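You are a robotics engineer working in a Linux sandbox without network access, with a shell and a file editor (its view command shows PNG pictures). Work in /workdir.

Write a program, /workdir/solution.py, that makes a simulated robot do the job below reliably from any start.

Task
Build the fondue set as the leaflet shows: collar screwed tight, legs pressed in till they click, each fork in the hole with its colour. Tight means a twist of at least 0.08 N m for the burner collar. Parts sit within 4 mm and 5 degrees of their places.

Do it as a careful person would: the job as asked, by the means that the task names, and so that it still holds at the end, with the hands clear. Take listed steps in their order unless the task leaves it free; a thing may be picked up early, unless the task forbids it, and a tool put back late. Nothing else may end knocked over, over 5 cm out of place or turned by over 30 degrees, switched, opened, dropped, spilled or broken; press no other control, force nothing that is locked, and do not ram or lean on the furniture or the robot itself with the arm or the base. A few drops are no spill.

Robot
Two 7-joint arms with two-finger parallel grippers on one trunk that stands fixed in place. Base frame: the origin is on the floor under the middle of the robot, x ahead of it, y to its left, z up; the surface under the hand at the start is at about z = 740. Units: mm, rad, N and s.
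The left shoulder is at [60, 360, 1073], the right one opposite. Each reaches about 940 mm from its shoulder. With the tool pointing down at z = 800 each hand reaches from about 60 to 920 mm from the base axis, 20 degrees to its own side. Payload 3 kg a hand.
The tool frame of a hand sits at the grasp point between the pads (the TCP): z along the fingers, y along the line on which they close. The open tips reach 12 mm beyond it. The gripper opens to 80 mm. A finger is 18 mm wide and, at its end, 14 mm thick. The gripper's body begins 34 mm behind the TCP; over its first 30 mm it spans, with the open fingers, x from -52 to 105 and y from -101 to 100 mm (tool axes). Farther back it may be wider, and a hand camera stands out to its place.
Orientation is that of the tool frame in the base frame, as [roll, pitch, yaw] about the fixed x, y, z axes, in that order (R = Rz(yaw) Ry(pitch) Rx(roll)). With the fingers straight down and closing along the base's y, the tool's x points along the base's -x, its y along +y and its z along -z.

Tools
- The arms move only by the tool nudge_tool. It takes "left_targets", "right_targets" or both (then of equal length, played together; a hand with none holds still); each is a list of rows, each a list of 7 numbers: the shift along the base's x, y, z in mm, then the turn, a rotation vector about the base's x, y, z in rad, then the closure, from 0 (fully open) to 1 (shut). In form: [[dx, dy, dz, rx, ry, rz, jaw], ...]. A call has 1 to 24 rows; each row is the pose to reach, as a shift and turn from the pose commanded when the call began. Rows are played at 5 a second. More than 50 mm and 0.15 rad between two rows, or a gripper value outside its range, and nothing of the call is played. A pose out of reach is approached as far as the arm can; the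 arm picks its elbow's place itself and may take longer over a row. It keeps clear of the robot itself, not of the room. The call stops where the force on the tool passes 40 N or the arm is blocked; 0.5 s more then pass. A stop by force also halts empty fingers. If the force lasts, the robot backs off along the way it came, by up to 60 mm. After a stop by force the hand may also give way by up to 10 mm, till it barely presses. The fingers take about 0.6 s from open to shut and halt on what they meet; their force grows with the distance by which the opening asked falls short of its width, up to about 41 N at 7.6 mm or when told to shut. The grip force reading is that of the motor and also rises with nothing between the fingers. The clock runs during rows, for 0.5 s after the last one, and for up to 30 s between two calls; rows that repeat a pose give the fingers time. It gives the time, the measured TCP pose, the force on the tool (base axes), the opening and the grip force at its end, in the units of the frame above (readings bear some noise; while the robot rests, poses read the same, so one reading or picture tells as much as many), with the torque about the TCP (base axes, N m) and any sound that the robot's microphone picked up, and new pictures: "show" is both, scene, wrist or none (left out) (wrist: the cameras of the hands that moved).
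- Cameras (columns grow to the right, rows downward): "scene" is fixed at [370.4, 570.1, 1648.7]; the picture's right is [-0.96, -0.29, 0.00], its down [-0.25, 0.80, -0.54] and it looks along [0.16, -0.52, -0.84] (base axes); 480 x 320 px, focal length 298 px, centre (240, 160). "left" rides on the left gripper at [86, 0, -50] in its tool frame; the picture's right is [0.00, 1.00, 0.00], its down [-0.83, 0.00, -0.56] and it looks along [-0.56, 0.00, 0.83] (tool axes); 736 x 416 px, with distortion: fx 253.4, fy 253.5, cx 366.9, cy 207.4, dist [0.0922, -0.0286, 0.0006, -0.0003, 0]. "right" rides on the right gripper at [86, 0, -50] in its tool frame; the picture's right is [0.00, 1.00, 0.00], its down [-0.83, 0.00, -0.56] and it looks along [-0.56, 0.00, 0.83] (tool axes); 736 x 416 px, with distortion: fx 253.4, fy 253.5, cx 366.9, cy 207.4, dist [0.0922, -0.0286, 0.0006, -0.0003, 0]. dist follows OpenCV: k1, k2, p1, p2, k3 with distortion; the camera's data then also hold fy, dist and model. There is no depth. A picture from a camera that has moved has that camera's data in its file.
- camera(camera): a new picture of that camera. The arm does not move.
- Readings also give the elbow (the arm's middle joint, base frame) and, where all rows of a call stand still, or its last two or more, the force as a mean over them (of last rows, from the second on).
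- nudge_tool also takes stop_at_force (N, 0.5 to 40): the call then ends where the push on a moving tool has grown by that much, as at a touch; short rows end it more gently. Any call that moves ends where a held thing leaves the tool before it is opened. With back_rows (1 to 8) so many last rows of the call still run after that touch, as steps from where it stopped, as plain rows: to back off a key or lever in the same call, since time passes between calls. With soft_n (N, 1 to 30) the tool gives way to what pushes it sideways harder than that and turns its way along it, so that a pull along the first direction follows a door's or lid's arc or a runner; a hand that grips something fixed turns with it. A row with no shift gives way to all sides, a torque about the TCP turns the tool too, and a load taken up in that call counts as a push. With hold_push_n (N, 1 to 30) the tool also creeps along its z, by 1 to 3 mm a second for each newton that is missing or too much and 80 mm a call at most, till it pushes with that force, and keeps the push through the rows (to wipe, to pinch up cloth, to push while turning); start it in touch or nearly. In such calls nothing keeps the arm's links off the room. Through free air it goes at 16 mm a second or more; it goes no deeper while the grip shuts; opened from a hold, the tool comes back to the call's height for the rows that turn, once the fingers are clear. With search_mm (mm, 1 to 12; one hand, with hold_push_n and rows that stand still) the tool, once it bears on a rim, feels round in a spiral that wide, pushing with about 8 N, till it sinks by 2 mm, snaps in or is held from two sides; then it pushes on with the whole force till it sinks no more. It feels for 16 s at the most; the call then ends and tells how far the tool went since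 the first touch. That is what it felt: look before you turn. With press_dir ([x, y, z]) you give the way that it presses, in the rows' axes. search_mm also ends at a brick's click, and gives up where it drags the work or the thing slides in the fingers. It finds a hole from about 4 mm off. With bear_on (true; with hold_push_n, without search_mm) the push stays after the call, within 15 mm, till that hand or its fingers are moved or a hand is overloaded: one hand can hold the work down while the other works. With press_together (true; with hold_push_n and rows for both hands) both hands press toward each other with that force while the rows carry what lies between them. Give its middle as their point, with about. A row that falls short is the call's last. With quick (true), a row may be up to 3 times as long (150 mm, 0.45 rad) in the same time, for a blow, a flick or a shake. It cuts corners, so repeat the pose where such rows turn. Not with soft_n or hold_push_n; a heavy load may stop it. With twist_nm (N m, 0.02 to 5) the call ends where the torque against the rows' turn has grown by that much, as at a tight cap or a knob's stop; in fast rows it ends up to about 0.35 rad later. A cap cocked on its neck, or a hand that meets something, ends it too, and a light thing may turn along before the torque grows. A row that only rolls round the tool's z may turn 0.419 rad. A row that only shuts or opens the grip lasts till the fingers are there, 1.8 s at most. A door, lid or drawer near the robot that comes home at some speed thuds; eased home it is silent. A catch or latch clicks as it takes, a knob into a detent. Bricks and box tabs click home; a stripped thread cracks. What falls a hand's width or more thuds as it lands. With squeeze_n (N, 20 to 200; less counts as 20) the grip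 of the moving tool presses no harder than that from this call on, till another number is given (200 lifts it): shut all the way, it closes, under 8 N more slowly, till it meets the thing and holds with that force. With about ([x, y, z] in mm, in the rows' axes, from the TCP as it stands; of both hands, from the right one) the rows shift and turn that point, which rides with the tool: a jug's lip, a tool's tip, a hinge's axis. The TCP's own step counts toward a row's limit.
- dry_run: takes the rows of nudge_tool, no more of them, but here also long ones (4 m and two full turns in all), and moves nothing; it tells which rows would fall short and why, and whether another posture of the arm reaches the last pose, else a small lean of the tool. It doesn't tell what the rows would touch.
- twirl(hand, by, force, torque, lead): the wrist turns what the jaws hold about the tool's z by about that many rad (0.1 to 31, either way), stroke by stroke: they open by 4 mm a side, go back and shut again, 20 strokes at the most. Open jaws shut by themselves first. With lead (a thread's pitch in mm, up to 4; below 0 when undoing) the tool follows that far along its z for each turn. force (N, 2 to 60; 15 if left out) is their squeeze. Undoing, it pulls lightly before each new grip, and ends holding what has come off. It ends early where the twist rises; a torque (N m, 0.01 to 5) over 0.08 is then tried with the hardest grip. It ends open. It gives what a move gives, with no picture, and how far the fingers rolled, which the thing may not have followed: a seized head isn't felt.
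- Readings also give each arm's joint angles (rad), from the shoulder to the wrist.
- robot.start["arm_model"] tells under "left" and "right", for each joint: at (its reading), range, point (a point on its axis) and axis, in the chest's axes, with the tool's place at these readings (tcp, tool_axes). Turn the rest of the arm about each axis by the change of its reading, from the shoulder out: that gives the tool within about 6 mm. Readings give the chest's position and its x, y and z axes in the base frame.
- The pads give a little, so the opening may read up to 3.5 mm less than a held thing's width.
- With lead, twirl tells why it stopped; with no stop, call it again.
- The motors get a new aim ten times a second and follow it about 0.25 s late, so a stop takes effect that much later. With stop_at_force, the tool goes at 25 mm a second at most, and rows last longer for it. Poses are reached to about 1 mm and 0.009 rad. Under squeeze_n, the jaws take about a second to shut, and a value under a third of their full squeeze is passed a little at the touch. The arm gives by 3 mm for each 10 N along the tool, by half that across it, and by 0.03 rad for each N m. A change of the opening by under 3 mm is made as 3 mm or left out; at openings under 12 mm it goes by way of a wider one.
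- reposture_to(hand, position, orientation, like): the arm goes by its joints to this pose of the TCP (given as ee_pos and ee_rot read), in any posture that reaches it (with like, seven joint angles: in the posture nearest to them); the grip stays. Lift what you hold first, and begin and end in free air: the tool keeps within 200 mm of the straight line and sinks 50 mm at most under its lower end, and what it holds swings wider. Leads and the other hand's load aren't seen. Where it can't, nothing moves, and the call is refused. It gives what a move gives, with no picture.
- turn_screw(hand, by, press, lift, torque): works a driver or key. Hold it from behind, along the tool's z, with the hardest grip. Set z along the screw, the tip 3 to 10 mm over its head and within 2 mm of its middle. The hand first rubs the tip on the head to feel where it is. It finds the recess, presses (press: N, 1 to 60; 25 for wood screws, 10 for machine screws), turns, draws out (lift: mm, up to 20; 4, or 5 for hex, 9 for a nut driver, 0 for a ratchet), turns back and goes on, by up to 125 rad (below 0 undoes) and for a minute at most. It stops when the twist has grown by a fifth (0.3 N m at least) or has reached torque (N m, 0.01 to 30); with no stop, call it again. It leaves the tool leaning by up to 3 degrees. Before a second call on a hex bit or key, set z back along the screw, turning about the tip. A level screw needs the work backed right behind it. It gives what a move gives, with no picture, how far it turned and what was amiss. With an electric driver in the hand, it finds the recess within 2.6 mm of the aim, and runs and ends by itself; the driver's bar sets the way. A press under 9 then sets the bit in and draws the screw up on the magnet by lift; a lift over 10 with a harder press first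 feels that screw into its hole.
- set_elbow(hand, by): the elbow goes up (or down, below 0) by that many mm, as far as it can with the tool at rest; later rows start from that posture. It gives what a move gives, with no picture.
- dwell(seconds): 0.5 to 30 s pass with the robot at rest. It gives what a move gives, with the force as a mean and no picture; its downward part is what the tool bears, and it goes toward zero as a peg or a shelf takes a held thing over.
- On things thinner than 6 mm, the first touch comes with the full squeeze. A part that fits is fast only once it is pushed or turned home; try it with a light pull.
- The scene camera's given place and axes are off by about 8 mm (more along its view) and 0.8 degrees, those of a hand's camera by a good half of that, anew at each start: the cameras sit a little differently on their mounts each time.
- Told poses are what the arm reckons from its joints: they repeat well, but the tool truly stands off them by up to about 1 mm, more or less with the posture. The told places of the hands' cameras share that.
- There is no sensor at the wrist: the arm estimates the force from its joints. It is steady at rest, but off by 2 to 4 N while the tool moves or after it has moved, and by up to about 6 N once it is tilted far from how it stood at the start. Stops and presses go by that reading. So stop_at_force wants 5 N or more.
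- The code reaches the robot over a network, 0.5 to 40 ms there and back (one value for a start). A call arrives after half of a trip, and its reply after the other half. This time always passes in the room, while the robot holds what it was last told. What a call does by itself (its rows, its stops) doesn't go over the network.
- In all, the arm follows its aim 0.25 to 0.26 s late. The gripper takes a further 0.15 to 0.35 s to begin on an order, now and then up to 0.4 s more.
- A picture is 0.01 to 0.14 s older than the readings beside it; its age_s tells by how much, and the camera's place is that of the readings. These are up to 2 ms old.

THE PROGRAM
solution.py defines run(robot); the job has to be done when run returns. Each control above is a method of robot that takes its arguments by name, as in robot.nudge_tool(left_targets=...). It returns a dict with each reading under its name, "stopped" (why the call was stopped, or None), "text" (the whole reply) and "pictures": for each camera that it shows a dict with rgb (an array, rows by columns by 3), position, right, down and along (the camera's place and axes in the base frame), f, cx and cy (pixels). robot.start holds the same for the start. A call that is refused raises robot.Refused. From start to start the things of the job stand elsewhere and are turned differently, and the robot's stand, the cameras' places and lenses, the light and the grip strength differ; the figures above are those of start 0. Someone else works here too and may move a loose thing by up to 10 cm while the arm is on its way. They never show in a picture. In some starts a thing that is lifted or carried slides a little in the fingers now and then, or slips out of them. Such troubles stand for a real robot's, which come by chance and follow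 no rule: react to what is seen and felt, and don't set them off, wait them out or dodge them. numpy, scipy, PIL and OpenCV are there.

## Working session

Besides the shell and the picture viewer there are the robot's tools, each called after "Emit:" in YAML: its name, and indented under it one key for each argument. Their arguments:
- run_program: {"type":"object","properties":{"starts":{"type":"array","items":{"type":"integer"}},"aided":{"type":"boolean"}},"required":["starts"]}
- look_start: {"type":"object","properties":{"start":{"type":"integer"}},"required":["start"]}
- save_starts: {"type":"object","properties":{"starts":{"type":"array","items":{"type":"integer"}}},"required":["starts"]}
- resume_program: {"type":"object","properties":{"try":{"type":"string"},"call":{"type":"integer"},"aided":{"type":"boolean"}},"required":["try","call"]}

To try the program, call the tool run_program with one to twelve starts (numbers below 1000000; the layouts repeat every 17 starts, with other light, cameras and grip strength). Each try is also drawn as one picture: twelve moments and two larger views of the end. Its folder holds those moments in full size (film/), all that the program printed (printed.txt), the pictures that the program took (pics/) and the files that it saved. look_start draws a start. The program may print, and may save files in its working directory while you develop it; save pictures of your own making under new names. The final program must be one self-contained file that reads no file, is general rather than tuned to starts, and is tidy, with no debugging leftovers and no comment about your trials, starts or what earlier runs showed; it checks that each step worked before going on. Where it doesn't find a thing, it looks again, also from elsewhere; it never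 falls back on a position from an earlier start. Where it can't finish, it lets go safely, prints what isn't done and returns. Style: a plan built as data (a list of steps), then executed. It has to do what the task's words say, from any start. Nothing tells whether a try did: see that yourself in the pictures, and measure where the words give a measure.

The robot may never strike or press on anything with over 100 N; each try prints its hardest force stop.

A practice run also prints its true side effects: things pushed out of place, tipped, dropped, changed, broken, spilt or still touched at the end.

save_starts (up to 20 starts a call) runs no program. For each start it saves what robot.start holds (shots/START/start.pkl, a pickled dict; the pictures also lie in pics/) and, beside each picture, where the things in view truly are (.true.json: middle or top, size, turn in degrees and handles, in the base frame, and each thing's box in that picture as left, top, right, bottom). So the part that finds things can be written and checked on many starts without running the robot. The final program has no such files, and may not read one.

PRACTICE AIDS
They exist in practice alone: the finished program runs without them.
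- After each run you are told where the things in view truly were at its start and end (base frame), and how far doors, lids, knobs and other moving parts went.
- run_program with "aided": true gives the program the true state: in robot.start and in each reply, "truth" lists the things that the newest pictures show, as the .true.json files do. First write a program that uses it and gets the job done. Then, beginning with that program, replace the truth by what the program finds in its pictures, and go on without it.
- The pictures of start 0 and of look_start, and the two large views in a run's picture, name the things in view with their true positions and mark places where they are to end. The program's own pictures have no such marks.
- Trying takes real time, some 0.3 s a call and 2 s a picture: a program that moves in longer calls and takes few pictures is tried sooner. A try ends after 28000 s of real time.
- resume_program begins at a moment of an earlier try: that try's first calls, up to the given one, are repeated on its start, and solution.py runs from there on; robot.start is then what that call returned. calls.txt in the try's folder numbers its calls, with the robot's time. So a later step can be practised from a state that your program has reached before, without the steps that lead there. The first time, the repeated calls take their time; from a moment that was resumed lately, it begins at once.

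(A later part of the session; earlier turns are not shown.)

Emit:
run_program:
  starts: [140,141,142,143,144,145,146,147,148,149,150,151]
  aided: true

```text
start 140: the program ran to its end; ended at 817 s after 241 calls; force stops 0; side effects: none; picture: runs/046_start140/film.png
truly, at the start (base frame, mm): fondue board middle [656.0, -109.0, 761.0], turned -90.0 degrees; burner bowl middle [507.0, -365.0, 753.0], turned -79.0 degrees; fuel cup middle [481.0, -256.0, 756.0], turned -70.0 degrees; snuffer middle [484.0, -105.0, 753.0], turned -103.0 degrees; pot ring middle [530.0, -524.0, 748.0], turned -100.0 degrees; cheese pot middle [751.0, -487.0, 778.0], turned -154.0 degrees; fork rail middle [848.0, 82.0, 762.0], turned 177.0 degrees; red dipping fork middle [564.0, 272.0, 760.0], turned -66.0 degrees; yellow dipping fork middle [521.0, 365.0, 760.0], turned -66.0 degrees; green dipping fork middle [592.0, 210.0, 760.0], turned -66.0 degrees; blue dipping fork middle [535.0, 334.0, 760.0], turned -66.0 degrees; white dipping fork middle [578.0, 241.0, 760.0], turned -66.0 degrees; purple dipping fork middle [550.0, 303.0, 760.0], turned -66.0 degrees; pickle bowl middle [829.0, 242.0, 761.0], turned 94.0 degrees; pickle bowl middle [831.0, -124.0, 761.0], turned -128.0 degrees; pickle bowl middle [826.0, -241.0, 761.0], turned 39.0 degrees
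truly, at the end (base frame, mm): fondue board middle [656.0, -109.0, 761.0], turned -90.0 degrees; burner bowl middle [507.0, -365.0, 753.0], turned -79.0 degrees; fuel cup middle [481.0, -256.0, 756.0], turned -70.0 degrees; snuffer middle [484.0, -105.0, 753.0], turned -103.0 degrees; pot ring middle [530.0, -524.0, 748.0], turned -100.0 degrees; cheese pot middle [751.0, -487.0, 778.0], turned -154.0 degrees; fork rail middle [713.0, 140.0, 840.0], turned 2.0 degrees; red dipping fork middle [564.0, 272.0, 760.0], turned -66.0 degrees; yellow dipping fork middle [521.0, 365.0, 760.0], turned -66.0 degrees; green dipping fork middle [592.0, 210.0, 760.0], turned -66.0 degrees; blue dipping fork middle [535.0, 334.0, 760.0], turned -66.0 degrees; white dipping fork middle [578.0, 241.0, 760.0], turned -66.0 degrees; purple dipping fork middle [550.0, 303.0, 760.0], turned -66.0 degrees; pickle bowl middle [829.0, 242.0, 761.0], turned 94.0 degrees; pickle bowl middle [831.0, -124.0, 761.0], turned -128.0 degrees; pickle bowl middle [826.0, -241.0, 761.0], turned 39.0 degrees

start 141: the program ran to its end; ended at 584 s after 293 calls; force stops 0; side effects: none; picture: runs/046_start141/film.png
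truly, at the start (base frame, mm): fondue board middle [651.0, 9.0, 761.0], turned -92.0 degrees; burner bowl middle [648.0, -239.0, 753.0], turned -107.0 degrees; fuel cup middle [462.0, -169.0, 756.0], turned -83.0 degrees; snuffer middle [433.0, 100.0, 753.0], turned 148.0 degrees; pot ring middle [593.0, -445.0, 748.0], turned -108.0 degrees; cheese pot middle [865.0, -365.0, 778.0], turned -110.0 degrees; fork rail middle [835.0, 236.0, 762.0], turned 91.0 degrees; red dipping fork middle [612.0, 358.0, 760.0], turned -87.0 degrees; yellow dipping fork middle [607.0, 460.0, 760.0], turned -87.0 degrees; green dipping fork middle [616.0, 290.0, 760.0], turned -87.0 degrees; blue dipping fork middle [609.0, 426.0, 760.0], turned -87.0 degrees; white dipping fork middle [614.0, 324.0, 760.0], turned -87.0 degrees; purple dipping fork middle [610.0, 392.0, 760.0], turned -87.0 degrees; pickle bowl middle [827.0, 364.0, 761.0], turned 103.0 degrees; pickle bowl middle [830.0, 120.0, 761.0], turned 107.0 degrees; pickle bowl middle [838.0, -44.0, 761.0], turned -147.0 degrees
truly, at the end (base frame, mm): fondue board middle [651.0, 9.0, 761.0], turned -92.0 degrees; burner bowl middle [623.0, 10.0, 767.0], turned -93.0 degrees; snuffer middle [653.0, 9.0, 807.0], turned 101.0 degrees; pot ring middle [593.0, -445.0, 748.0], turned -108.0 degrees; cheese pot middle [865.0, -365.0, 778.0], turned -110.0 degrees; fork rail middle [835.0, 236.0, 762.0], turned 91.0 degrees; red dipping fork middle [612.0, 358.0, 760.0], turned -87.0 degrees; yellow dipping fork middle [607.0, 460.0, 760.0], turned -87.0 degrees; green dipping fork middle [616.0, 290.0, 760.0], turned -87.0 degrees; blue dipping fork middle [609.0, 426.0, 760.0], turned -87.0 degrees; white dipping fork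 middle [614.0, 324.0, 760.0], turned -87.0 degrees; purple dipping fork middle [610.0, 392.0, 760.0], turned -87.0 degrees; pickle bowl middle [827.0, 364.0, 761.0], turned 103.0 degrees; pickle bowl middle [830.0, 120.0, 761.0], turned 107.0 degrees; pickle bowl middle [838.0, -44.0, 761.0], turned -147.0 degrees; burner collar middle [652.0, 8.0, 787.0], turned -33.0 degrees
ch
    rescue(scene, thing)
  File "solution.py", line 1891, in rescue
    if gaps[part] < 45 and (plan := plan_rescue(scene, part, 0 if part is thing else 130)):
  File "solution.py", line 2349, in g
    if before: before(*a, **k)
TypeError: <lambda>() takes 2 positional arguments but 3 were given

start 142: the program ran to its end; ended at 781 s after 246 calls; force stops 0; side effects: none; picture: runs/046_start142/film.png
truly, at the start (base frame, mm): fondue board middle [663.0, -64.0, 761.0], turned -87.0 degrees; burner bowl middle [574.0, -306.0, 753.0], turned -76.0 degrees; fuel cup middle [469.0, -331.0, 756.0], turned -115.0 degrees; snuffer middle [472.0, -62.0, 753.0], turned 93.0 degrees; pot ring middle [500.0, -497.0, 748.0], turned 41.0 degrees; cheese pot middle [810.0, -462.0, 778.0], turned -148.0 degrees; fork rail middle [855.0, 255.0, 762.0], turned -78.0 degrees; red dipping fork middle [598.0, 222.0, 760.0], turned -86.0 degrees; yellow dipping fork middle [591.0, 324.0, 760.0], turned -86.0 degrees; green dipping fork middle [603.0, 154.0, 760.0], turned -86.0 degrees; blue dipping fork middle [594.0, 290.0, 760.0], turned -86.0 degrees; white dipping fork middle [601.0, 188.0, 760.0], turned -86.0 degrees; purple dipping fork middle [596.0, 256.0, 760.0], turned -86.0 degrees; pickle bowl middle [858.0, -6.0, 761.0], turned -55.0 degrees; pickle bowl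 middle [842.0, 123.0, 761.0], turned -64.0 degrees; pickle bowl middle [831.0, -246.0, 761.0], turned -75.0 degrees
truly, at the end (base frame, mm): fondue board middle [663.0, -64.0, 761.0], turned -87.0 degrees; burner bowl middle [574.0, -306.0, 753.0], turned -76.0 degrees; fuel cup middle [469.0, -331.0, 756.0], turned -115.0 degrees; snuffer middle [472.0, -62.0, 753.0], turned 93.0 degrees; pot ring middle [500.0, -497.0, 748.0], turned 41.0 degrees; cheese pot middle [810.0, -462.0, 778.0], turned -148.0 degrees; fork rail middle [784.0, 210.0, 840.0], turned 30.0 degrees; red dipping fork middle [598.0, 222.0, 760.0], turned -86.0 degrees; yellow dipping fork middle [591.0, 324.0, 760.0], turned -86.0 degrees; green dipping fork middle [603.0, 154.0, 760.0], turned -86.0 degrees; blue dipping fork middle [594.0, 290.0, 760.0], turned -86.0 degrees; white dipping fork middle [601.0, 188.0, 760.0], turned -86.0 degrees; purple dipping fork middle [596.0, 256.0, 760.0], turned -86.0 degrees; pickle bowl middle [858.0, -6.0, 761.0], turned -55.0 degrees; pickle bowl middle [842.0, 123.0, 761.0], turned -64.0 degrees; pickle bowl middle [831.0, -246.0, 761.0], turned -75.0 degrees

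start 143: the program ran to its end; ended at 833 s after 453 calls; force stops 0; side effects: none; picture: runs/046_start143/film.png
truly, at the start (base frame, mm): fondue board middle [667.0, 7.0, 761.0], turned -92.0 degrees; burner bowl middle [539.0, -302.0, 753.0], turned 12.0 degrees; fuel cup middle [516.0, -198.0, 756.0], turned -176.0 degrees; snuffer middle [498.0, 71.0, 753.0], turned -73.0 degrees; pot ring middle [564.0, -471.0, 748.0], turned 165.0 degrees; cheese pot middle [830.0, -344.0, 778.0], turned -63.0 degrees; fork rail middle [818.0, 351.0, 762.0], turned -177.0 degrees; red dipping fork middle [643.0, 386.0, 760.0], turned -91.0 degrees; yellow dipping fork middle [645.0, 488.0, 760.0], turned -91.0 degrees; green dipping fork middle [642.0, 318.0, 760.0], turned -91.0 degrees; blue dipping fork middle [645.0, 454.0, 760.0], turned -91.0 degrees; white dipping fork middle [643.0, 352.0, 760.0], turned -91.0 degrees; purple dipping fork middle [644.0, 420.0, 760.0], turned -91.0 degrees; pickle bowl middle [834.0, 142.0, 761.0], turned 124.0 degrees; pickle bowl middle [838.0, 11.0, 761.0], turned 19.0 degrees; pickle bowl middle [846.0, -157.0, 761.0], turned 36.0 degrees
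truly, at the end (base frame, mm): fondue board middle [667.0, 7.0, 761.0], turned -92.0 degrees; burner bowl middle [639.0, 9.0, 767.0], turned -93.0 degrees; snuffer middle [667.0, 8.0, 807.0], turned -90.0 degrees; pot ring middle [668.0, 7.0, 860.0], turned 178.0 degrees; cheese pot middle [704.0, -6.0, 898.0], turned 68.0 degrees; fork rail middle [818.0, 351.0, 762.0], turned -177.0 degrees; red dipping fork middle [643.0, 386.0, 760.0], turned -91.0 degrees; green dipping fork middle [642.0, 318.0, 760.0], turned -91.0 degrees; white dipping fork middle [643.0, 352.0, 760.0], turned -91.0 degrees; pickle bowl middle [834.0, 142.0, 761.0], turned 124.0 degrees; pickle bowl middle [838.0, 11.0, 761.0], turned 19.0 degrees; pickle bowl middle [846.0, -157.0, 761.0], turned 36.0 degrees; burner collar middle [668.0, 8.0, 787.0], turned 178.0 degrees; stand leg middle [620.0, -37.0, 809.0], turned -108.0 degrees; stand leg middle [623.0, 54.0, 809.0], turned -94.0 degrees; stand leg middle [711.0, -39.0, 809.0], turned -110.0 degrees

start 144: the program ran to its end; ended at 649 s after 329 calls; force stops 0; side effects: none; picture: runs/046_start144/film.png
truly, at the start (base frame, mm): fondue board middle [663.0, -150.0, 761.0], turned -90.0 degrees; burner bowl middle [497.0, -416.0, 753.0], turned -95.0 degrees; fuel cup middle [605.0, -376.0, 756.0], turned -128.0 degrees; snuffer middle [486.0, -107.0, 753.0], turned -163.0 degrees; pot ring middle [526.0, -627.0, 748.0], turned 63.0 degrees; cheese pot middle [805.0, -536.0, 778.0], turned -29.0 degrees; fork rail middle [852.0, 158.0, 762.0], turned -37.0 degrees; red dipping fork middle [537.0, 208.0, 760.0], turned -86.0 degrees; yellow dipping fork middle [529.0, 309.0, 760.0], turned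 -86.0 degrees; green dipping fork middle [541.0, 140.0, 760.0], turned -86.0 degrees; blue dipping fork middle [532.0, 275.0, 760.0], turned -86.0 degrees; white dipping fork middle [539.0, 174.0, 760.0], turned -86.0 degrees; purple dipping fork middle [534.0, 242.0, 760.0], turned -86.0 degrees; pickle bowl middle [863.0, -60.0, 761.0], turned -2.0 degrees; pickle bowl middle [829.0, -149.0, 761.0], turned -85.0 degrees; pickle bowl middle [834.0, -295.0, 761.0], turned -149.0 degrees
truly, at the end (base frame, mm): fondue board middle [663.0, -150.0, 761.0], turned -90.0 degrees; burner bowl middle [633.0, -151.0, 767.0], turned -91.0 degrees; snuffer middle [663.0, -150.0, 807.0], turned -178.0 degrees; pot ring middle [526.0, -627.0, 748.0], turned 63.0 degrees; cheese pot middle [805.0, -536.0, 778.0], turned -29.0 degrees; fork rail middle [852.0, 158.0, 762.0], turned -37.0 degrees; red dipping fork middle [537.0, 208.0, 760.0], turned -86.0 degrees; yellow dipping fork middle [529.0, 309.0, 760.0], turned -86.0 degrees; green dipping fork middle [541.0, 140.0, 760.0], turned -86.0 degrees; blue dipping fork middle [532.0, 275.0, 760.0], turned -86.0 degrees; white dipping fork middle [539.0, 174.0, 760.0], turned -86.0 degrees; purple dipping fork middle [534.0, 242.0, 760.0], turned -86.0 degrees; pickle bowl middle [863.0, -60.0, 761.0], turned -2.0 degrees; pickle bowl middle [829.0, -149.0, 761.0], turned -85.0 degrees; pickle bowl middle [834.0, -295.0, 761.0], turned -149.0 degrees; burner collar middle [662.0, -151.0, 787.0], turned 119.0 degrees
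ch
    rescue(scene, thing)
  File "solution.py", line 1891, in rescue
    if gaps[part] < 45 and (plan := plan_rescue(scene, part, 0 if part is thing else 130)):
  File "solution.py", line 2349, in g
    if before: before(*a, **k)
TypeError: <lambda>() takes 2 positional arguments but 3 were given

start 145: the program ran to its end; ended at 1144 s after 626 calls; force stops 6, the hardest at 44 N; side effects: none; picture: runs/046_start145/film.png
truly, at the start (base frame, mm): fondue board middle [544.0, 10.0, 761.0], turned -90.0 degrees; burner bowl middle [407.0, -261.0, 753.0], turned -85.0 degrees; fuel cup middle [371.0, -86.0, 756.0], turned 135.0 degrees; snuffer middle [339.0, 105.0, 753.0], turned 112.0 degrees; pot ring middle [436.0, -418.0, 748.0], turned -10.0 degrees; cheese pot middle [613.0, -317.0, 778.0], turned -2.0 degrees; fork rail middle [665.0, 364.0, 762.0], turned 10.0 degrees; red dipping fork middle [472.0, 335.0, 760.0], turned -84.0 degrees; yellow dipping fork middle [460.0, 436.0, 760.0], turned -84.0 degrees; green dipping fork middle [480.0, 267.0, 760.0], turned -84.0 degrees; blue dipping fork middle [464.0, 402.0, 760.0], turned -84.0 degrees; white dipping fork middle [476.0, 301.0, 760.0], turned -84.0 degrees; purple dipping fork middle [468.0, 369.0, 760.0], turned -84.0 degrees; pickle bowl middle [740.0, -8.0, 761.0], turned 6.0 degrees; pickle bowl middle [740.0, -103.0, 761.0], turned 3.0 degrees; pickle bowl middle [759.0, 185.0, 761.0], turned 43.0 degrees
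truly, at the end (base frame, mm): fondue board middle [544.0, 10.0, 761.0], turned -90.0 degrees; burner bowl middle [516.0, 9.0, 767.0], turned -89.0 degrees; snuffer middle [546.0, 9.0, 807.0], turned 130.0 degrees; pot ring middle [436.0, -418.0, 748.0], turned -10.0 degrees; cheese pot middle [613.0, -317.0, 778.0], turned -2.0 degrees; fork rail middle [665.0, 364.0, 762.0], turned 10.0 degrees; red dipping fork middle [472.0, 335.0, 760.0], turned -84.0 degrees; yellow dipping fork middle [460.0, 436.0, 760.0], turned -84.0 degrees; green dipping fork middle [480.0, 267.0, 760.0], turned -84.0 degrees; blue dipping fork middle [464.0, 402.0, 760.0], turned -84.0 degrees; white dipping fork middle [476.0, 301.0, 760.0], turned -84.0 degrees; purple dipping fork middle [468.0, 369.0, 760.0], turned -84.0 degrees; pickle bowl middle [740.0, -8.0, 761.0], turned 6.0 degrees; pickle bowl middle [740.0, -103.0, 761.0], turned 3.0 degrees; pickle bowl middle [759.0, 185.0, 761.0], turned 43.0 degrees; burner collar middle [545.0, 10.0, 787.0], turned 0.0 degrees

start 146: the program ran to its end; ended at 510 s after 259 calls; force stops 0; side effects: none; picture: runs/046_start146/film.png
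truly, at the start (base frame, mm): fondue board middle [557.0, 45.0, 761.0], turned -88.0 degrees; burner bowl middle [476.0, -220.0, 753.0], turned -101.0 degrees; fuel cup middle [398.0, -139.0, 756.0], turned 89.0 degrees; snuffer middle [373.0, 39.0, 753.0], turned -90.0 degrees; pot ring middle [426.0, -382.0, 748.0], turned -7.0 degrees; cheese pot middle [652.0, -411.0, 778.0], turned 87.0 degrees; fork rail middle [775.0, 393.0, 762.0], turned -168.0 degrees; red dipping fork middle [551.0, 378.0, 760.0], turned -95.0 degrees; yellow dipping fork middle [558.0, 480.0, 760.0], turned -95.0 degrees; green dipping fork middle [546.0, 310.0, 760.0], turned -95.0 degrees; blue dipping fork middle [556.0, 446.0, 760.0], turned -95.0 degrees; white dipping fork middle [548.0, 344.0, 760.0], turned -95.0 degrees; purple dipping fork middle [553.0, 412.0, 760.0], turned -95.0 degrees; pickle bowl middle [741.0, 179.0, 761.0], turned 165.0 degrees; pickle bowl middle [594.0, -241.0, 761.0], turned 85.0 degrees; pickle bowl middle [749.0, -90.0, 761.0], turned -106.0 degrees
truly, at the end (base frame, mm): fondue board middle [557.0, 45.0, 761.0], turned -88.0 degrees; burner bowl middle [527.0, 42.0, 767.0], turned -87.0 degrees; snuffer middle [557.0, 44.0, 807.0], turned -43.0 degrees; pot ring middle [426.0, -382.0, 748.0], turned -7.0 degrees; cheese pot middle [652.0, -411.0, 778.0], turned 87.0 degrees; fork rail middle [775.0, 393.0, 762.0], turned -168.0 degrees; green dipping fork middle [546.0, 310.0, 760.0], turned -95.0 degrees; pickle bowl middle [741.0, 179.0, 761.0], turned 165.0 degrees; pickle bowl middle [594.0, -241.0, 761.0], turned 85.0 degrees; pickle bowl middle [749.0, -90.0, 761.0], turned -106.0 degrees; burner collar middle [556.0, 44.0, 787.0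], turned -174.0 degrees; stand leg middle [382.0, 192.0, 801.0], turned -72.0 degrees; stand leg middle [380.0, 158.0, 800.0], turned -69.0 degrees; stand leg middle [385.0, 123.0, 800.0], turned -39.0 degrees; stand leg middle [600.0, 92.0, 809.0], turned -73.0 degrees; leg block middle [382.0, 140.0, 749.0], turned -82.0 degrees
ch
    rescue(scene, thing)
  File "solution.py", line 1891, in rescue
    if gaps[part] < 45 and (plan := plan_rescue(scene, part, 0 if part is thing else 130)):
  File "solution.py", line 2349, in g
    if before: before(*a, **k)
TypeError: <lambda>() takes 2 positional arguments but 3 were given

start 147: the program ran to its end; ended at 871 s after 483 calls; force stops 0; side effects: none; picture: runs/046_start147/film.png
truly, at the start (base frame, mm): fondue board middle [660.0, -94.0, 761.0], turned -90.0 degrees; burner bowl middle [511.0, -352.0, 753.0], turned 50.0 degrees; fuel cup middle [501.0, -247.0, 756.0], turned 131.0 degrees; snuffer middle [482.0, -69.0, 753.0], turned 40.0 degrees; pot ring middle [510.0, -512.0, 748.0], turned -96.0 degrees; cheese pot middle [728.0, -382.0, 778.0], turned 91.0 degrees; fork rail middle [824.0, 198.0, 762.0], turned 95.0 degrees; red dipping fork middle [578.0, 252.0, 760.0], turned -83.0 degrees; yellow dipping fork middle [565.0, 354.0, 760.0], turned -83.0 degrees; green dipping fork middle [587.0, 185.0, 760.0], turned -83.0 degrees; blue dipping fork middle [569.0, 320.0, 760.0], turned -83.0 degrees; white dipping fork middle [582.0, 219.0, 760.0], turned -83.0 degrees; purple dipping fork middle [574.0, 286.0, 760.0], turned -83.0 degrees; pickle bowl middle [825.0, 52.0, 761.0], turned -114.0 degrees; pickle bowl middle [842.0, -82.0, 761.0], turned -133.0 degrees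; pickle bowl middle [822.0, -185.0, 761.0], turned -69.0 degrees
truly, at the end (base frame, mm): fondue board middle [660.0, -94.0, 761.0], turned -90.0 degrees; burner bowl middle [630.0, -94.0, 767.0], turned -92.0 degrees; snuffer middle [660.0, -94.0, 807.0], turned 69.0 degrees; pot ring middle [660.0, -94.0, 860.0], turned 0.0 degrees; cheese pot middle [698.0, -107.0, 898.0], turned 70.0 degrees; fork rail middle [824.0, 198.0, 762.0], turned 95.0 degrees; red dipping fork middle [578.0, 252.0, 760.0], turned -83.0 degrees; yellow dipping fork middle [565.0, 354.0, 760.0], turned -83.0 degrees; green dipping fork middle [587.0, 185.0, 760.0], turned -83.0 degrees; blue dipping fork middle [569.0, 320.0, 760.0], turned -83.0 degrees; white dipping fork middle [582.0, 219.0, 760.0], turned -83.0 degrees; purple dipping fork middle [574.0, 286.0, 760.0], turned -83.0 degrees; pickle bowl middle [825.0, 52.0, 761.0], turned -114.0 degrees; pickle bowl middle [842.0, -82.0, 761.0], turned -133.0 degrees; pickle bowl middle [822.0, -185.0, 761.0], turned -69.0 degrees; burner collar middle [660.0, -95.0, 787.0], turned -61.0 degrees

start 148: the program ran to its end; ended at 251 s after 117 calls; force stops 0; side effects: none; picture: runs/046_start148/film.png
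truly, at the start (base frame, mm): fondue board middle [622.0, -16.0, 761.0], turned -91.0 degrees; burner bowl middle [496.0, -311.0, 753.0], turned -112.0 degrees; fuel cup middle [420.0, -176.0, 756.0], turned 62.0 degrees; snuffer middle [419.0, -3.0, 753.0], turned 81.0 degrees; pot ring middle [507.0, -483.0, 748.0], turned -90.0 degrees; cheese pot middle [723.0, -485.0, 778.0], turned -145.0 degrees; fork rail middle [826.0, 330.0, 762.0], turned -90.0 degrees; red dipping fork middle [530.0, 322.0, 760.0], turned -107.0 degrees; yellow dipping fork middle [560.0, 419.0, 760.0], turned -107.0 degrees; green dipping fork middle [510.0, 257.0, 760.0], turned -107.0 degrees; blue dipping fork middle [550.0, 387.0, 760.0], turned -107.0 degrees; white dipping fork middle [520.0, 289.0, 760.0], turned -107.0 degrees; purple dipping fork middle [540.0, 354.0, 760.0], turned -107.0 degrees; pickle bowl middle [811.0, 2.0, 761.0], turned 12.0 degrees; pickle bowl middle [723.0, 231.0, 761.0], turned 126.0 degrees; pickle bowl middle [785.0, -246.0, 761.0], turned 92.0 degrees
truly, at the end (base frame, mm): fondue board middle [622.0, -16.0, 761.0], turned -91.0 degrees; burner bowl middle [496.0, -311.0, 753.0], turned -112.0 degrees; fuel cup middle [420.0, -176.0, 756.0], turned 62.0 degrees; snuffer middle [419.0, -3.0, 753.0], turned 81.0 degrees; pot ring middle [507.0, -483.0, 748.0], turned -90.0 degrees; cheese pot middle [723.0, -485.0, 778.0], turned -145.0 degrees; fork rail middle [804.0, 139.0, 840.0], turned 0.0 degrees; red dipping fork middle [530.0, 322.0, 760.0], turned -107.0 degrees; yellow dipping fork middle [560.0, 419.0, 760.0], turned -107.0 degrees; green dipping fork middle [510.0, 257.0, 760.0], turned -107.0 degrees; blue dipping fork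 middle [550.0, 387.0, 760.0], turned -107.0 degrees; white dipping fork middle [520.0, 289.0, 760.0], turned -107.0 degrees; purple dipping fork middle [540.0, 354.0, 760.0], turned -107.0 degrees; pickle bowl middle [811.0, 2.0, 761.0], turned 12.0 degrees; pickle bowl middle [723.0, 231.0, 761.0], turned 126.0 degrees; pickle bowl middle [785.0, -246.0, 761.0], turned 92.0 degrees
ch
    rescue(scene, thing)
  File "solution.py", line 1891, in rescue
    if gaps[part] < 45 and (plan := plan_rescue(scene, part, 0 if part is thing else 130)):
  File "solution.py", line 2349, in g
    if before: before(*a, **k)
TypeError: <lambda>() takes 2 positional arguments but 3 were given

start 149: the program ran to its end; ended at 411 s after 199 calls; force stops 0; side effects: none; picture: runs/046_start149/film.png
truly, at the start (base frame, mm): fondue board middle [671.0, -86.0, 761.0], turned -87.0 degrees; burner bowl middle [554.0, -329.0, 753.0], turned 86.0 degrees; fuel cup middle [496.0, -458.0, 756.0], turned -108.0 degrees; snuffer middle [458.0, -283.0, 753.0], turned 27.0 degrees; pot ring middle [658.0, -540.0, 748.0], turned -166.0 degrees; cheese pot middle [890.0, -494.0, 778.0], turned 9.0 degrees; fork rail middle [875.0, 285.0, 762.0], turned 131.0 degrees; red dipping fork middle [538.0, 267.0, 760.0], turned -85.0 degrees; yellow dipping fork middle [528.0, 369.0, 760.0], turned -85.0 degrees; green dipping fork middle [545.0, 200.0, 760.0], turned -85.0 degrees; blue dipping fork middle [532.0, 335.0, 760.0], turned -85.0 degrees; white dipping fork middle [541.0, 233.0, 760.0], turned -85.0 degrees; purple dipping fork middle [535.0, 301.0, 760.0], turned -85.0 degrees; pickle bowl middle [880.0, 56.0, 761.0], turned 176.0 degrees; pickle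 bowl middle [852.0, -49.0, 761.0], turned -17.0 degrees; pickle bowl middle [856.0, -164.0, 761.0], turned 43.0 degrees
truly, at the end (base frame, mm): fondue board middle [671.0, -86.0, 761.0], turned -87.0 degrees; burner bowl middle [641.0, -88.0, 767.0], turned -88.0 degrees; snuffer middle [670.0, -86.0, 807.0], turned 30.0 degrees; pot ring middle [658.0, -540.0, 748.0], turned -166.0 degrees; cheese pot middle [890.0, -494.0, 778.0], turned 9.0 degrees; fork rail middle [875.0, 285.0, 762.0], turned 131.0 degrees; red dipping fork middle [538.0, 267.0, 760.0], turned -85.0 degrees; yellow dipping fork middle [528.0, 369.0, 760.0], turned -85.0 degrees; green dipping fork middle [545.0, 200.0, 760.0], turned -85.0 degrees; blue dipping fork middle [532.0, 335.0, 760.0], turned -85.0 degrees; white dipping fork middle [541.0, 233.0, 760.0], turned -85.0 degrees; purple dipping fork middle [535.0, 301.0, 760.0], turned -85.0 degrees; pickle bowl middle [880.0, 56.0, 761.0], turned 176.0 degrees; pickle bowl middle [852.0, -49.0, 761.0], turned -17.0 degrees; pickle bowl middle [856.0, -164.0, 761.0], turned 43.0 degrees; burner collar middle [670.0, -87.0, 787.0], turned 122.0 degrees
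ch
    rescue(scene, thing)
  File "solution.py", line 1891, in rescue
    if gaps[part] < 45 and (plan := plan_rescue(scene, part, 0 if part is thing else 130)):
  File "solution.py", line 2349, in g
    if before: before(*a, **k)
TypeError: <lambda>() takes 2 positional arguments but 3 were given

start 150: the program ran to its end; ended at 845 s after 259 calls; force stops 0; side effects: none; picture: runs/046_start150/film.png
truly, at the start (base frame, mm): fondue board middle [632.0, -62.0, 761.0], turned -92.0 degrees; burner bowl middle [440.0, -342.0, 753.0], turned 34.0 degrees; fuel cup middle [447.0, -226.0, 756.0], turned 147.0 degrees; snuffer middle [450.0, -44.0, 753.0], turned 64.0 degrees; pot ring middle [472.0, -516.0, 748.0], turned 164.0 degrees; cheese pot middle [667.0, -441.0, 778.0], turned -172.0 degrees; fork rail middle [533.0, 487.0, 762.0], turned 103.0 degrees; red dipping fork middle [553.0, 287.0, 760.0], turned -107.0 degrees; yellow dipping fork middle [581.0, 385.0, 760.0], turned -107.0 degrees; green dipping fork middle [534.0, 222.0, 760.0], turned -107.0 degrees; blue dipping fork middle [572.0, 352.0, 760.0], turned -107.0 degrees; white dipping fork middle [543.0, 254.0, 760.0], turned -107.0 degrees; purple dipping fork middle [562.0, 319.0, 760.0], turned -107.0 degrees; pickle bowl middle [797.0, 81.0, 761.0], turned 16.0 degrees; pickle bowl middle [780.0, 231.0, 761.0], turned 127.0 degrees; pickle bowl middle [810.0, -58.0, 761.0], turned -155.0 degrees
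truly, at the end (base frame, mm): fondue board middle [632.0, -62.0, 761.0], turned -92.0 degrees; burner bowl middle [440.0, -342.0, 753.0], turned 34.0 degrees; fuel cup middle [447.0, -226.0, 756.0], turned 147.0 degrees; snuffer middle [450.0, -44.0, 753.0], turned 64.0 degrees; pot ring middle [472.0, -516.0, 748.0], turned 164.0 degrees; cheese pot middle [667.0, -441.0, 778.0], turned -172.0 degrees; fork rail middle [700.0, 174.0, 840.0], turned 0.0 degrees; red dipping fork middle [553.0, 287.0, 760.0], turned -107.0 degrees; yellow dipping fork middle [581.0, 385.0, 760.0], turned -107.0 degrees; green dipping fork middle [534.0, 222.0, 760.0], turned -107.0 degrees; blue dipping fork middle [572.0, 352.0, 760.0], turned -107.0 degrees; white dipping fork middle [543.0, 254.0, 760.0], turned -107.0 degrees; purple dipping fork middle [562.0, 319.0, 760.0], turned -107.0 degrees; pickle bowl middle [797.0, 81.0, 761.0], turned 16.0 degrees; pickle bowl middle [780.0, 231.0, 761.0], turned 127.0 degrees; pickle bowl middle [810.0, -58.0, 761.0], turned -155.0 degrees

start 151: the program ran to its end; ended at 534 s after 261 calls; force stops 0; side effects: none; picture: runs/046_start151/film.png
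truly, at the start (base frame, mm): fondue board middle [661.0, -134.0, 761.0], turned -89.0 degrees; burner bowl middle [606.0, -390.0, 753.0], turned -65.0 degrees; fuel cup middle [455.0, -383.0, 756.0], turned -31.0 degrees; snuffer middle [502.0, -138.0, 753.0], turned -112.0 degrees; pot ring middle [625.0, -583.0, 748.0], turned 89.0 degrees; cheese pot middle [852.0, -504.0, 778.0], turned -73.0 degrees; fork rail middle [816.0, 255.0, 762.0], turned 115.0 degrees; red dipping fork middle [546.0, 225.0, 760.0], turned -89.0 degrees; yellow dipping fork middle [543.0, 327.0, 760.0], turned -89.0 degrees; green dipping fork middle [548.0, 157.0, 760.0], turned -89.0 degrees; blue dipping fork middle [544.0, 293.0, 760.0], turned -89.0 degrees; white dipping fork middle [547.0, 191.0, 760.0], turned -89.0 degrees; purple dipping fork middle [545.0, 259.0, 760.0], turned -89.0 degrees; pickle bowl middle [844.0, 62.0, 761.0], turned -157.0 degrees; pickle bowl middle [826.0, -109.0, 761.0], turned -88.0 degrees; pickle bowl middle [850.0, -190.0, 761.0], turned 75.0 degrees
truly, at the end (base frame, mm): fondue board middle [660.0, -134.0, 761.0], turned -89.0 degrees; burner bowl middle [630.0, -135.0, 767.0], turned -90.0 degrees; snuffer middle [659.0, -133.0, 807.0], turned -126.0 degrees; pot ring middle [625.0, -583.0, 748.0], turned 89.0 degrees; cheese pot middle [852.0, -504.0, 778.0], turned -73.0 degrees; fork rail middle [816.0, 255.0, 762.0], turned 115.0 degrees; red dipping fork middle [546.0, 225.0, 760.0], turned -89.0 degrees; yellow dipping fork middle [543.0, 327.0, 760.0], turned -89.0 degrees; green dipping fork middle [548.0, 157.0, 760.0], turned -89.0 degrees; blue dipping fork middle [544.0, 293.0, 760.0], turned -89.0 degrees; white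 dipping fork middle [547.0, 191.0, 760.0], turned -89.0 degrees; purple dipping fork middle [545.0, 259.0, 760.0], turned -89.0 degrees; pickle bowl middle [844.0, 62.0, 761.0], turned -157.0 degrees; pickle bowl middle [826.0, -109.0, 761.0], turned -88.0 degrees; pickle bowl middle [850.0, -190.0, 761.0], turned 75.0 degrees; burner collar middle [660.0, -135.0, 787.0], turned 91.0 degrees
ch
    rescue(scene, thing)
  File "solution.py", line 1891, in rescue
    if gaps[part] < 45 and (plan := plan_rescue(scene, part, 0 if part is thing else 130)):
  File "solution.py", line 2349, in g
    if before: before(*a, **k)
TypeError: <lambda>() takes 2 positional arguments but 3 were given
```

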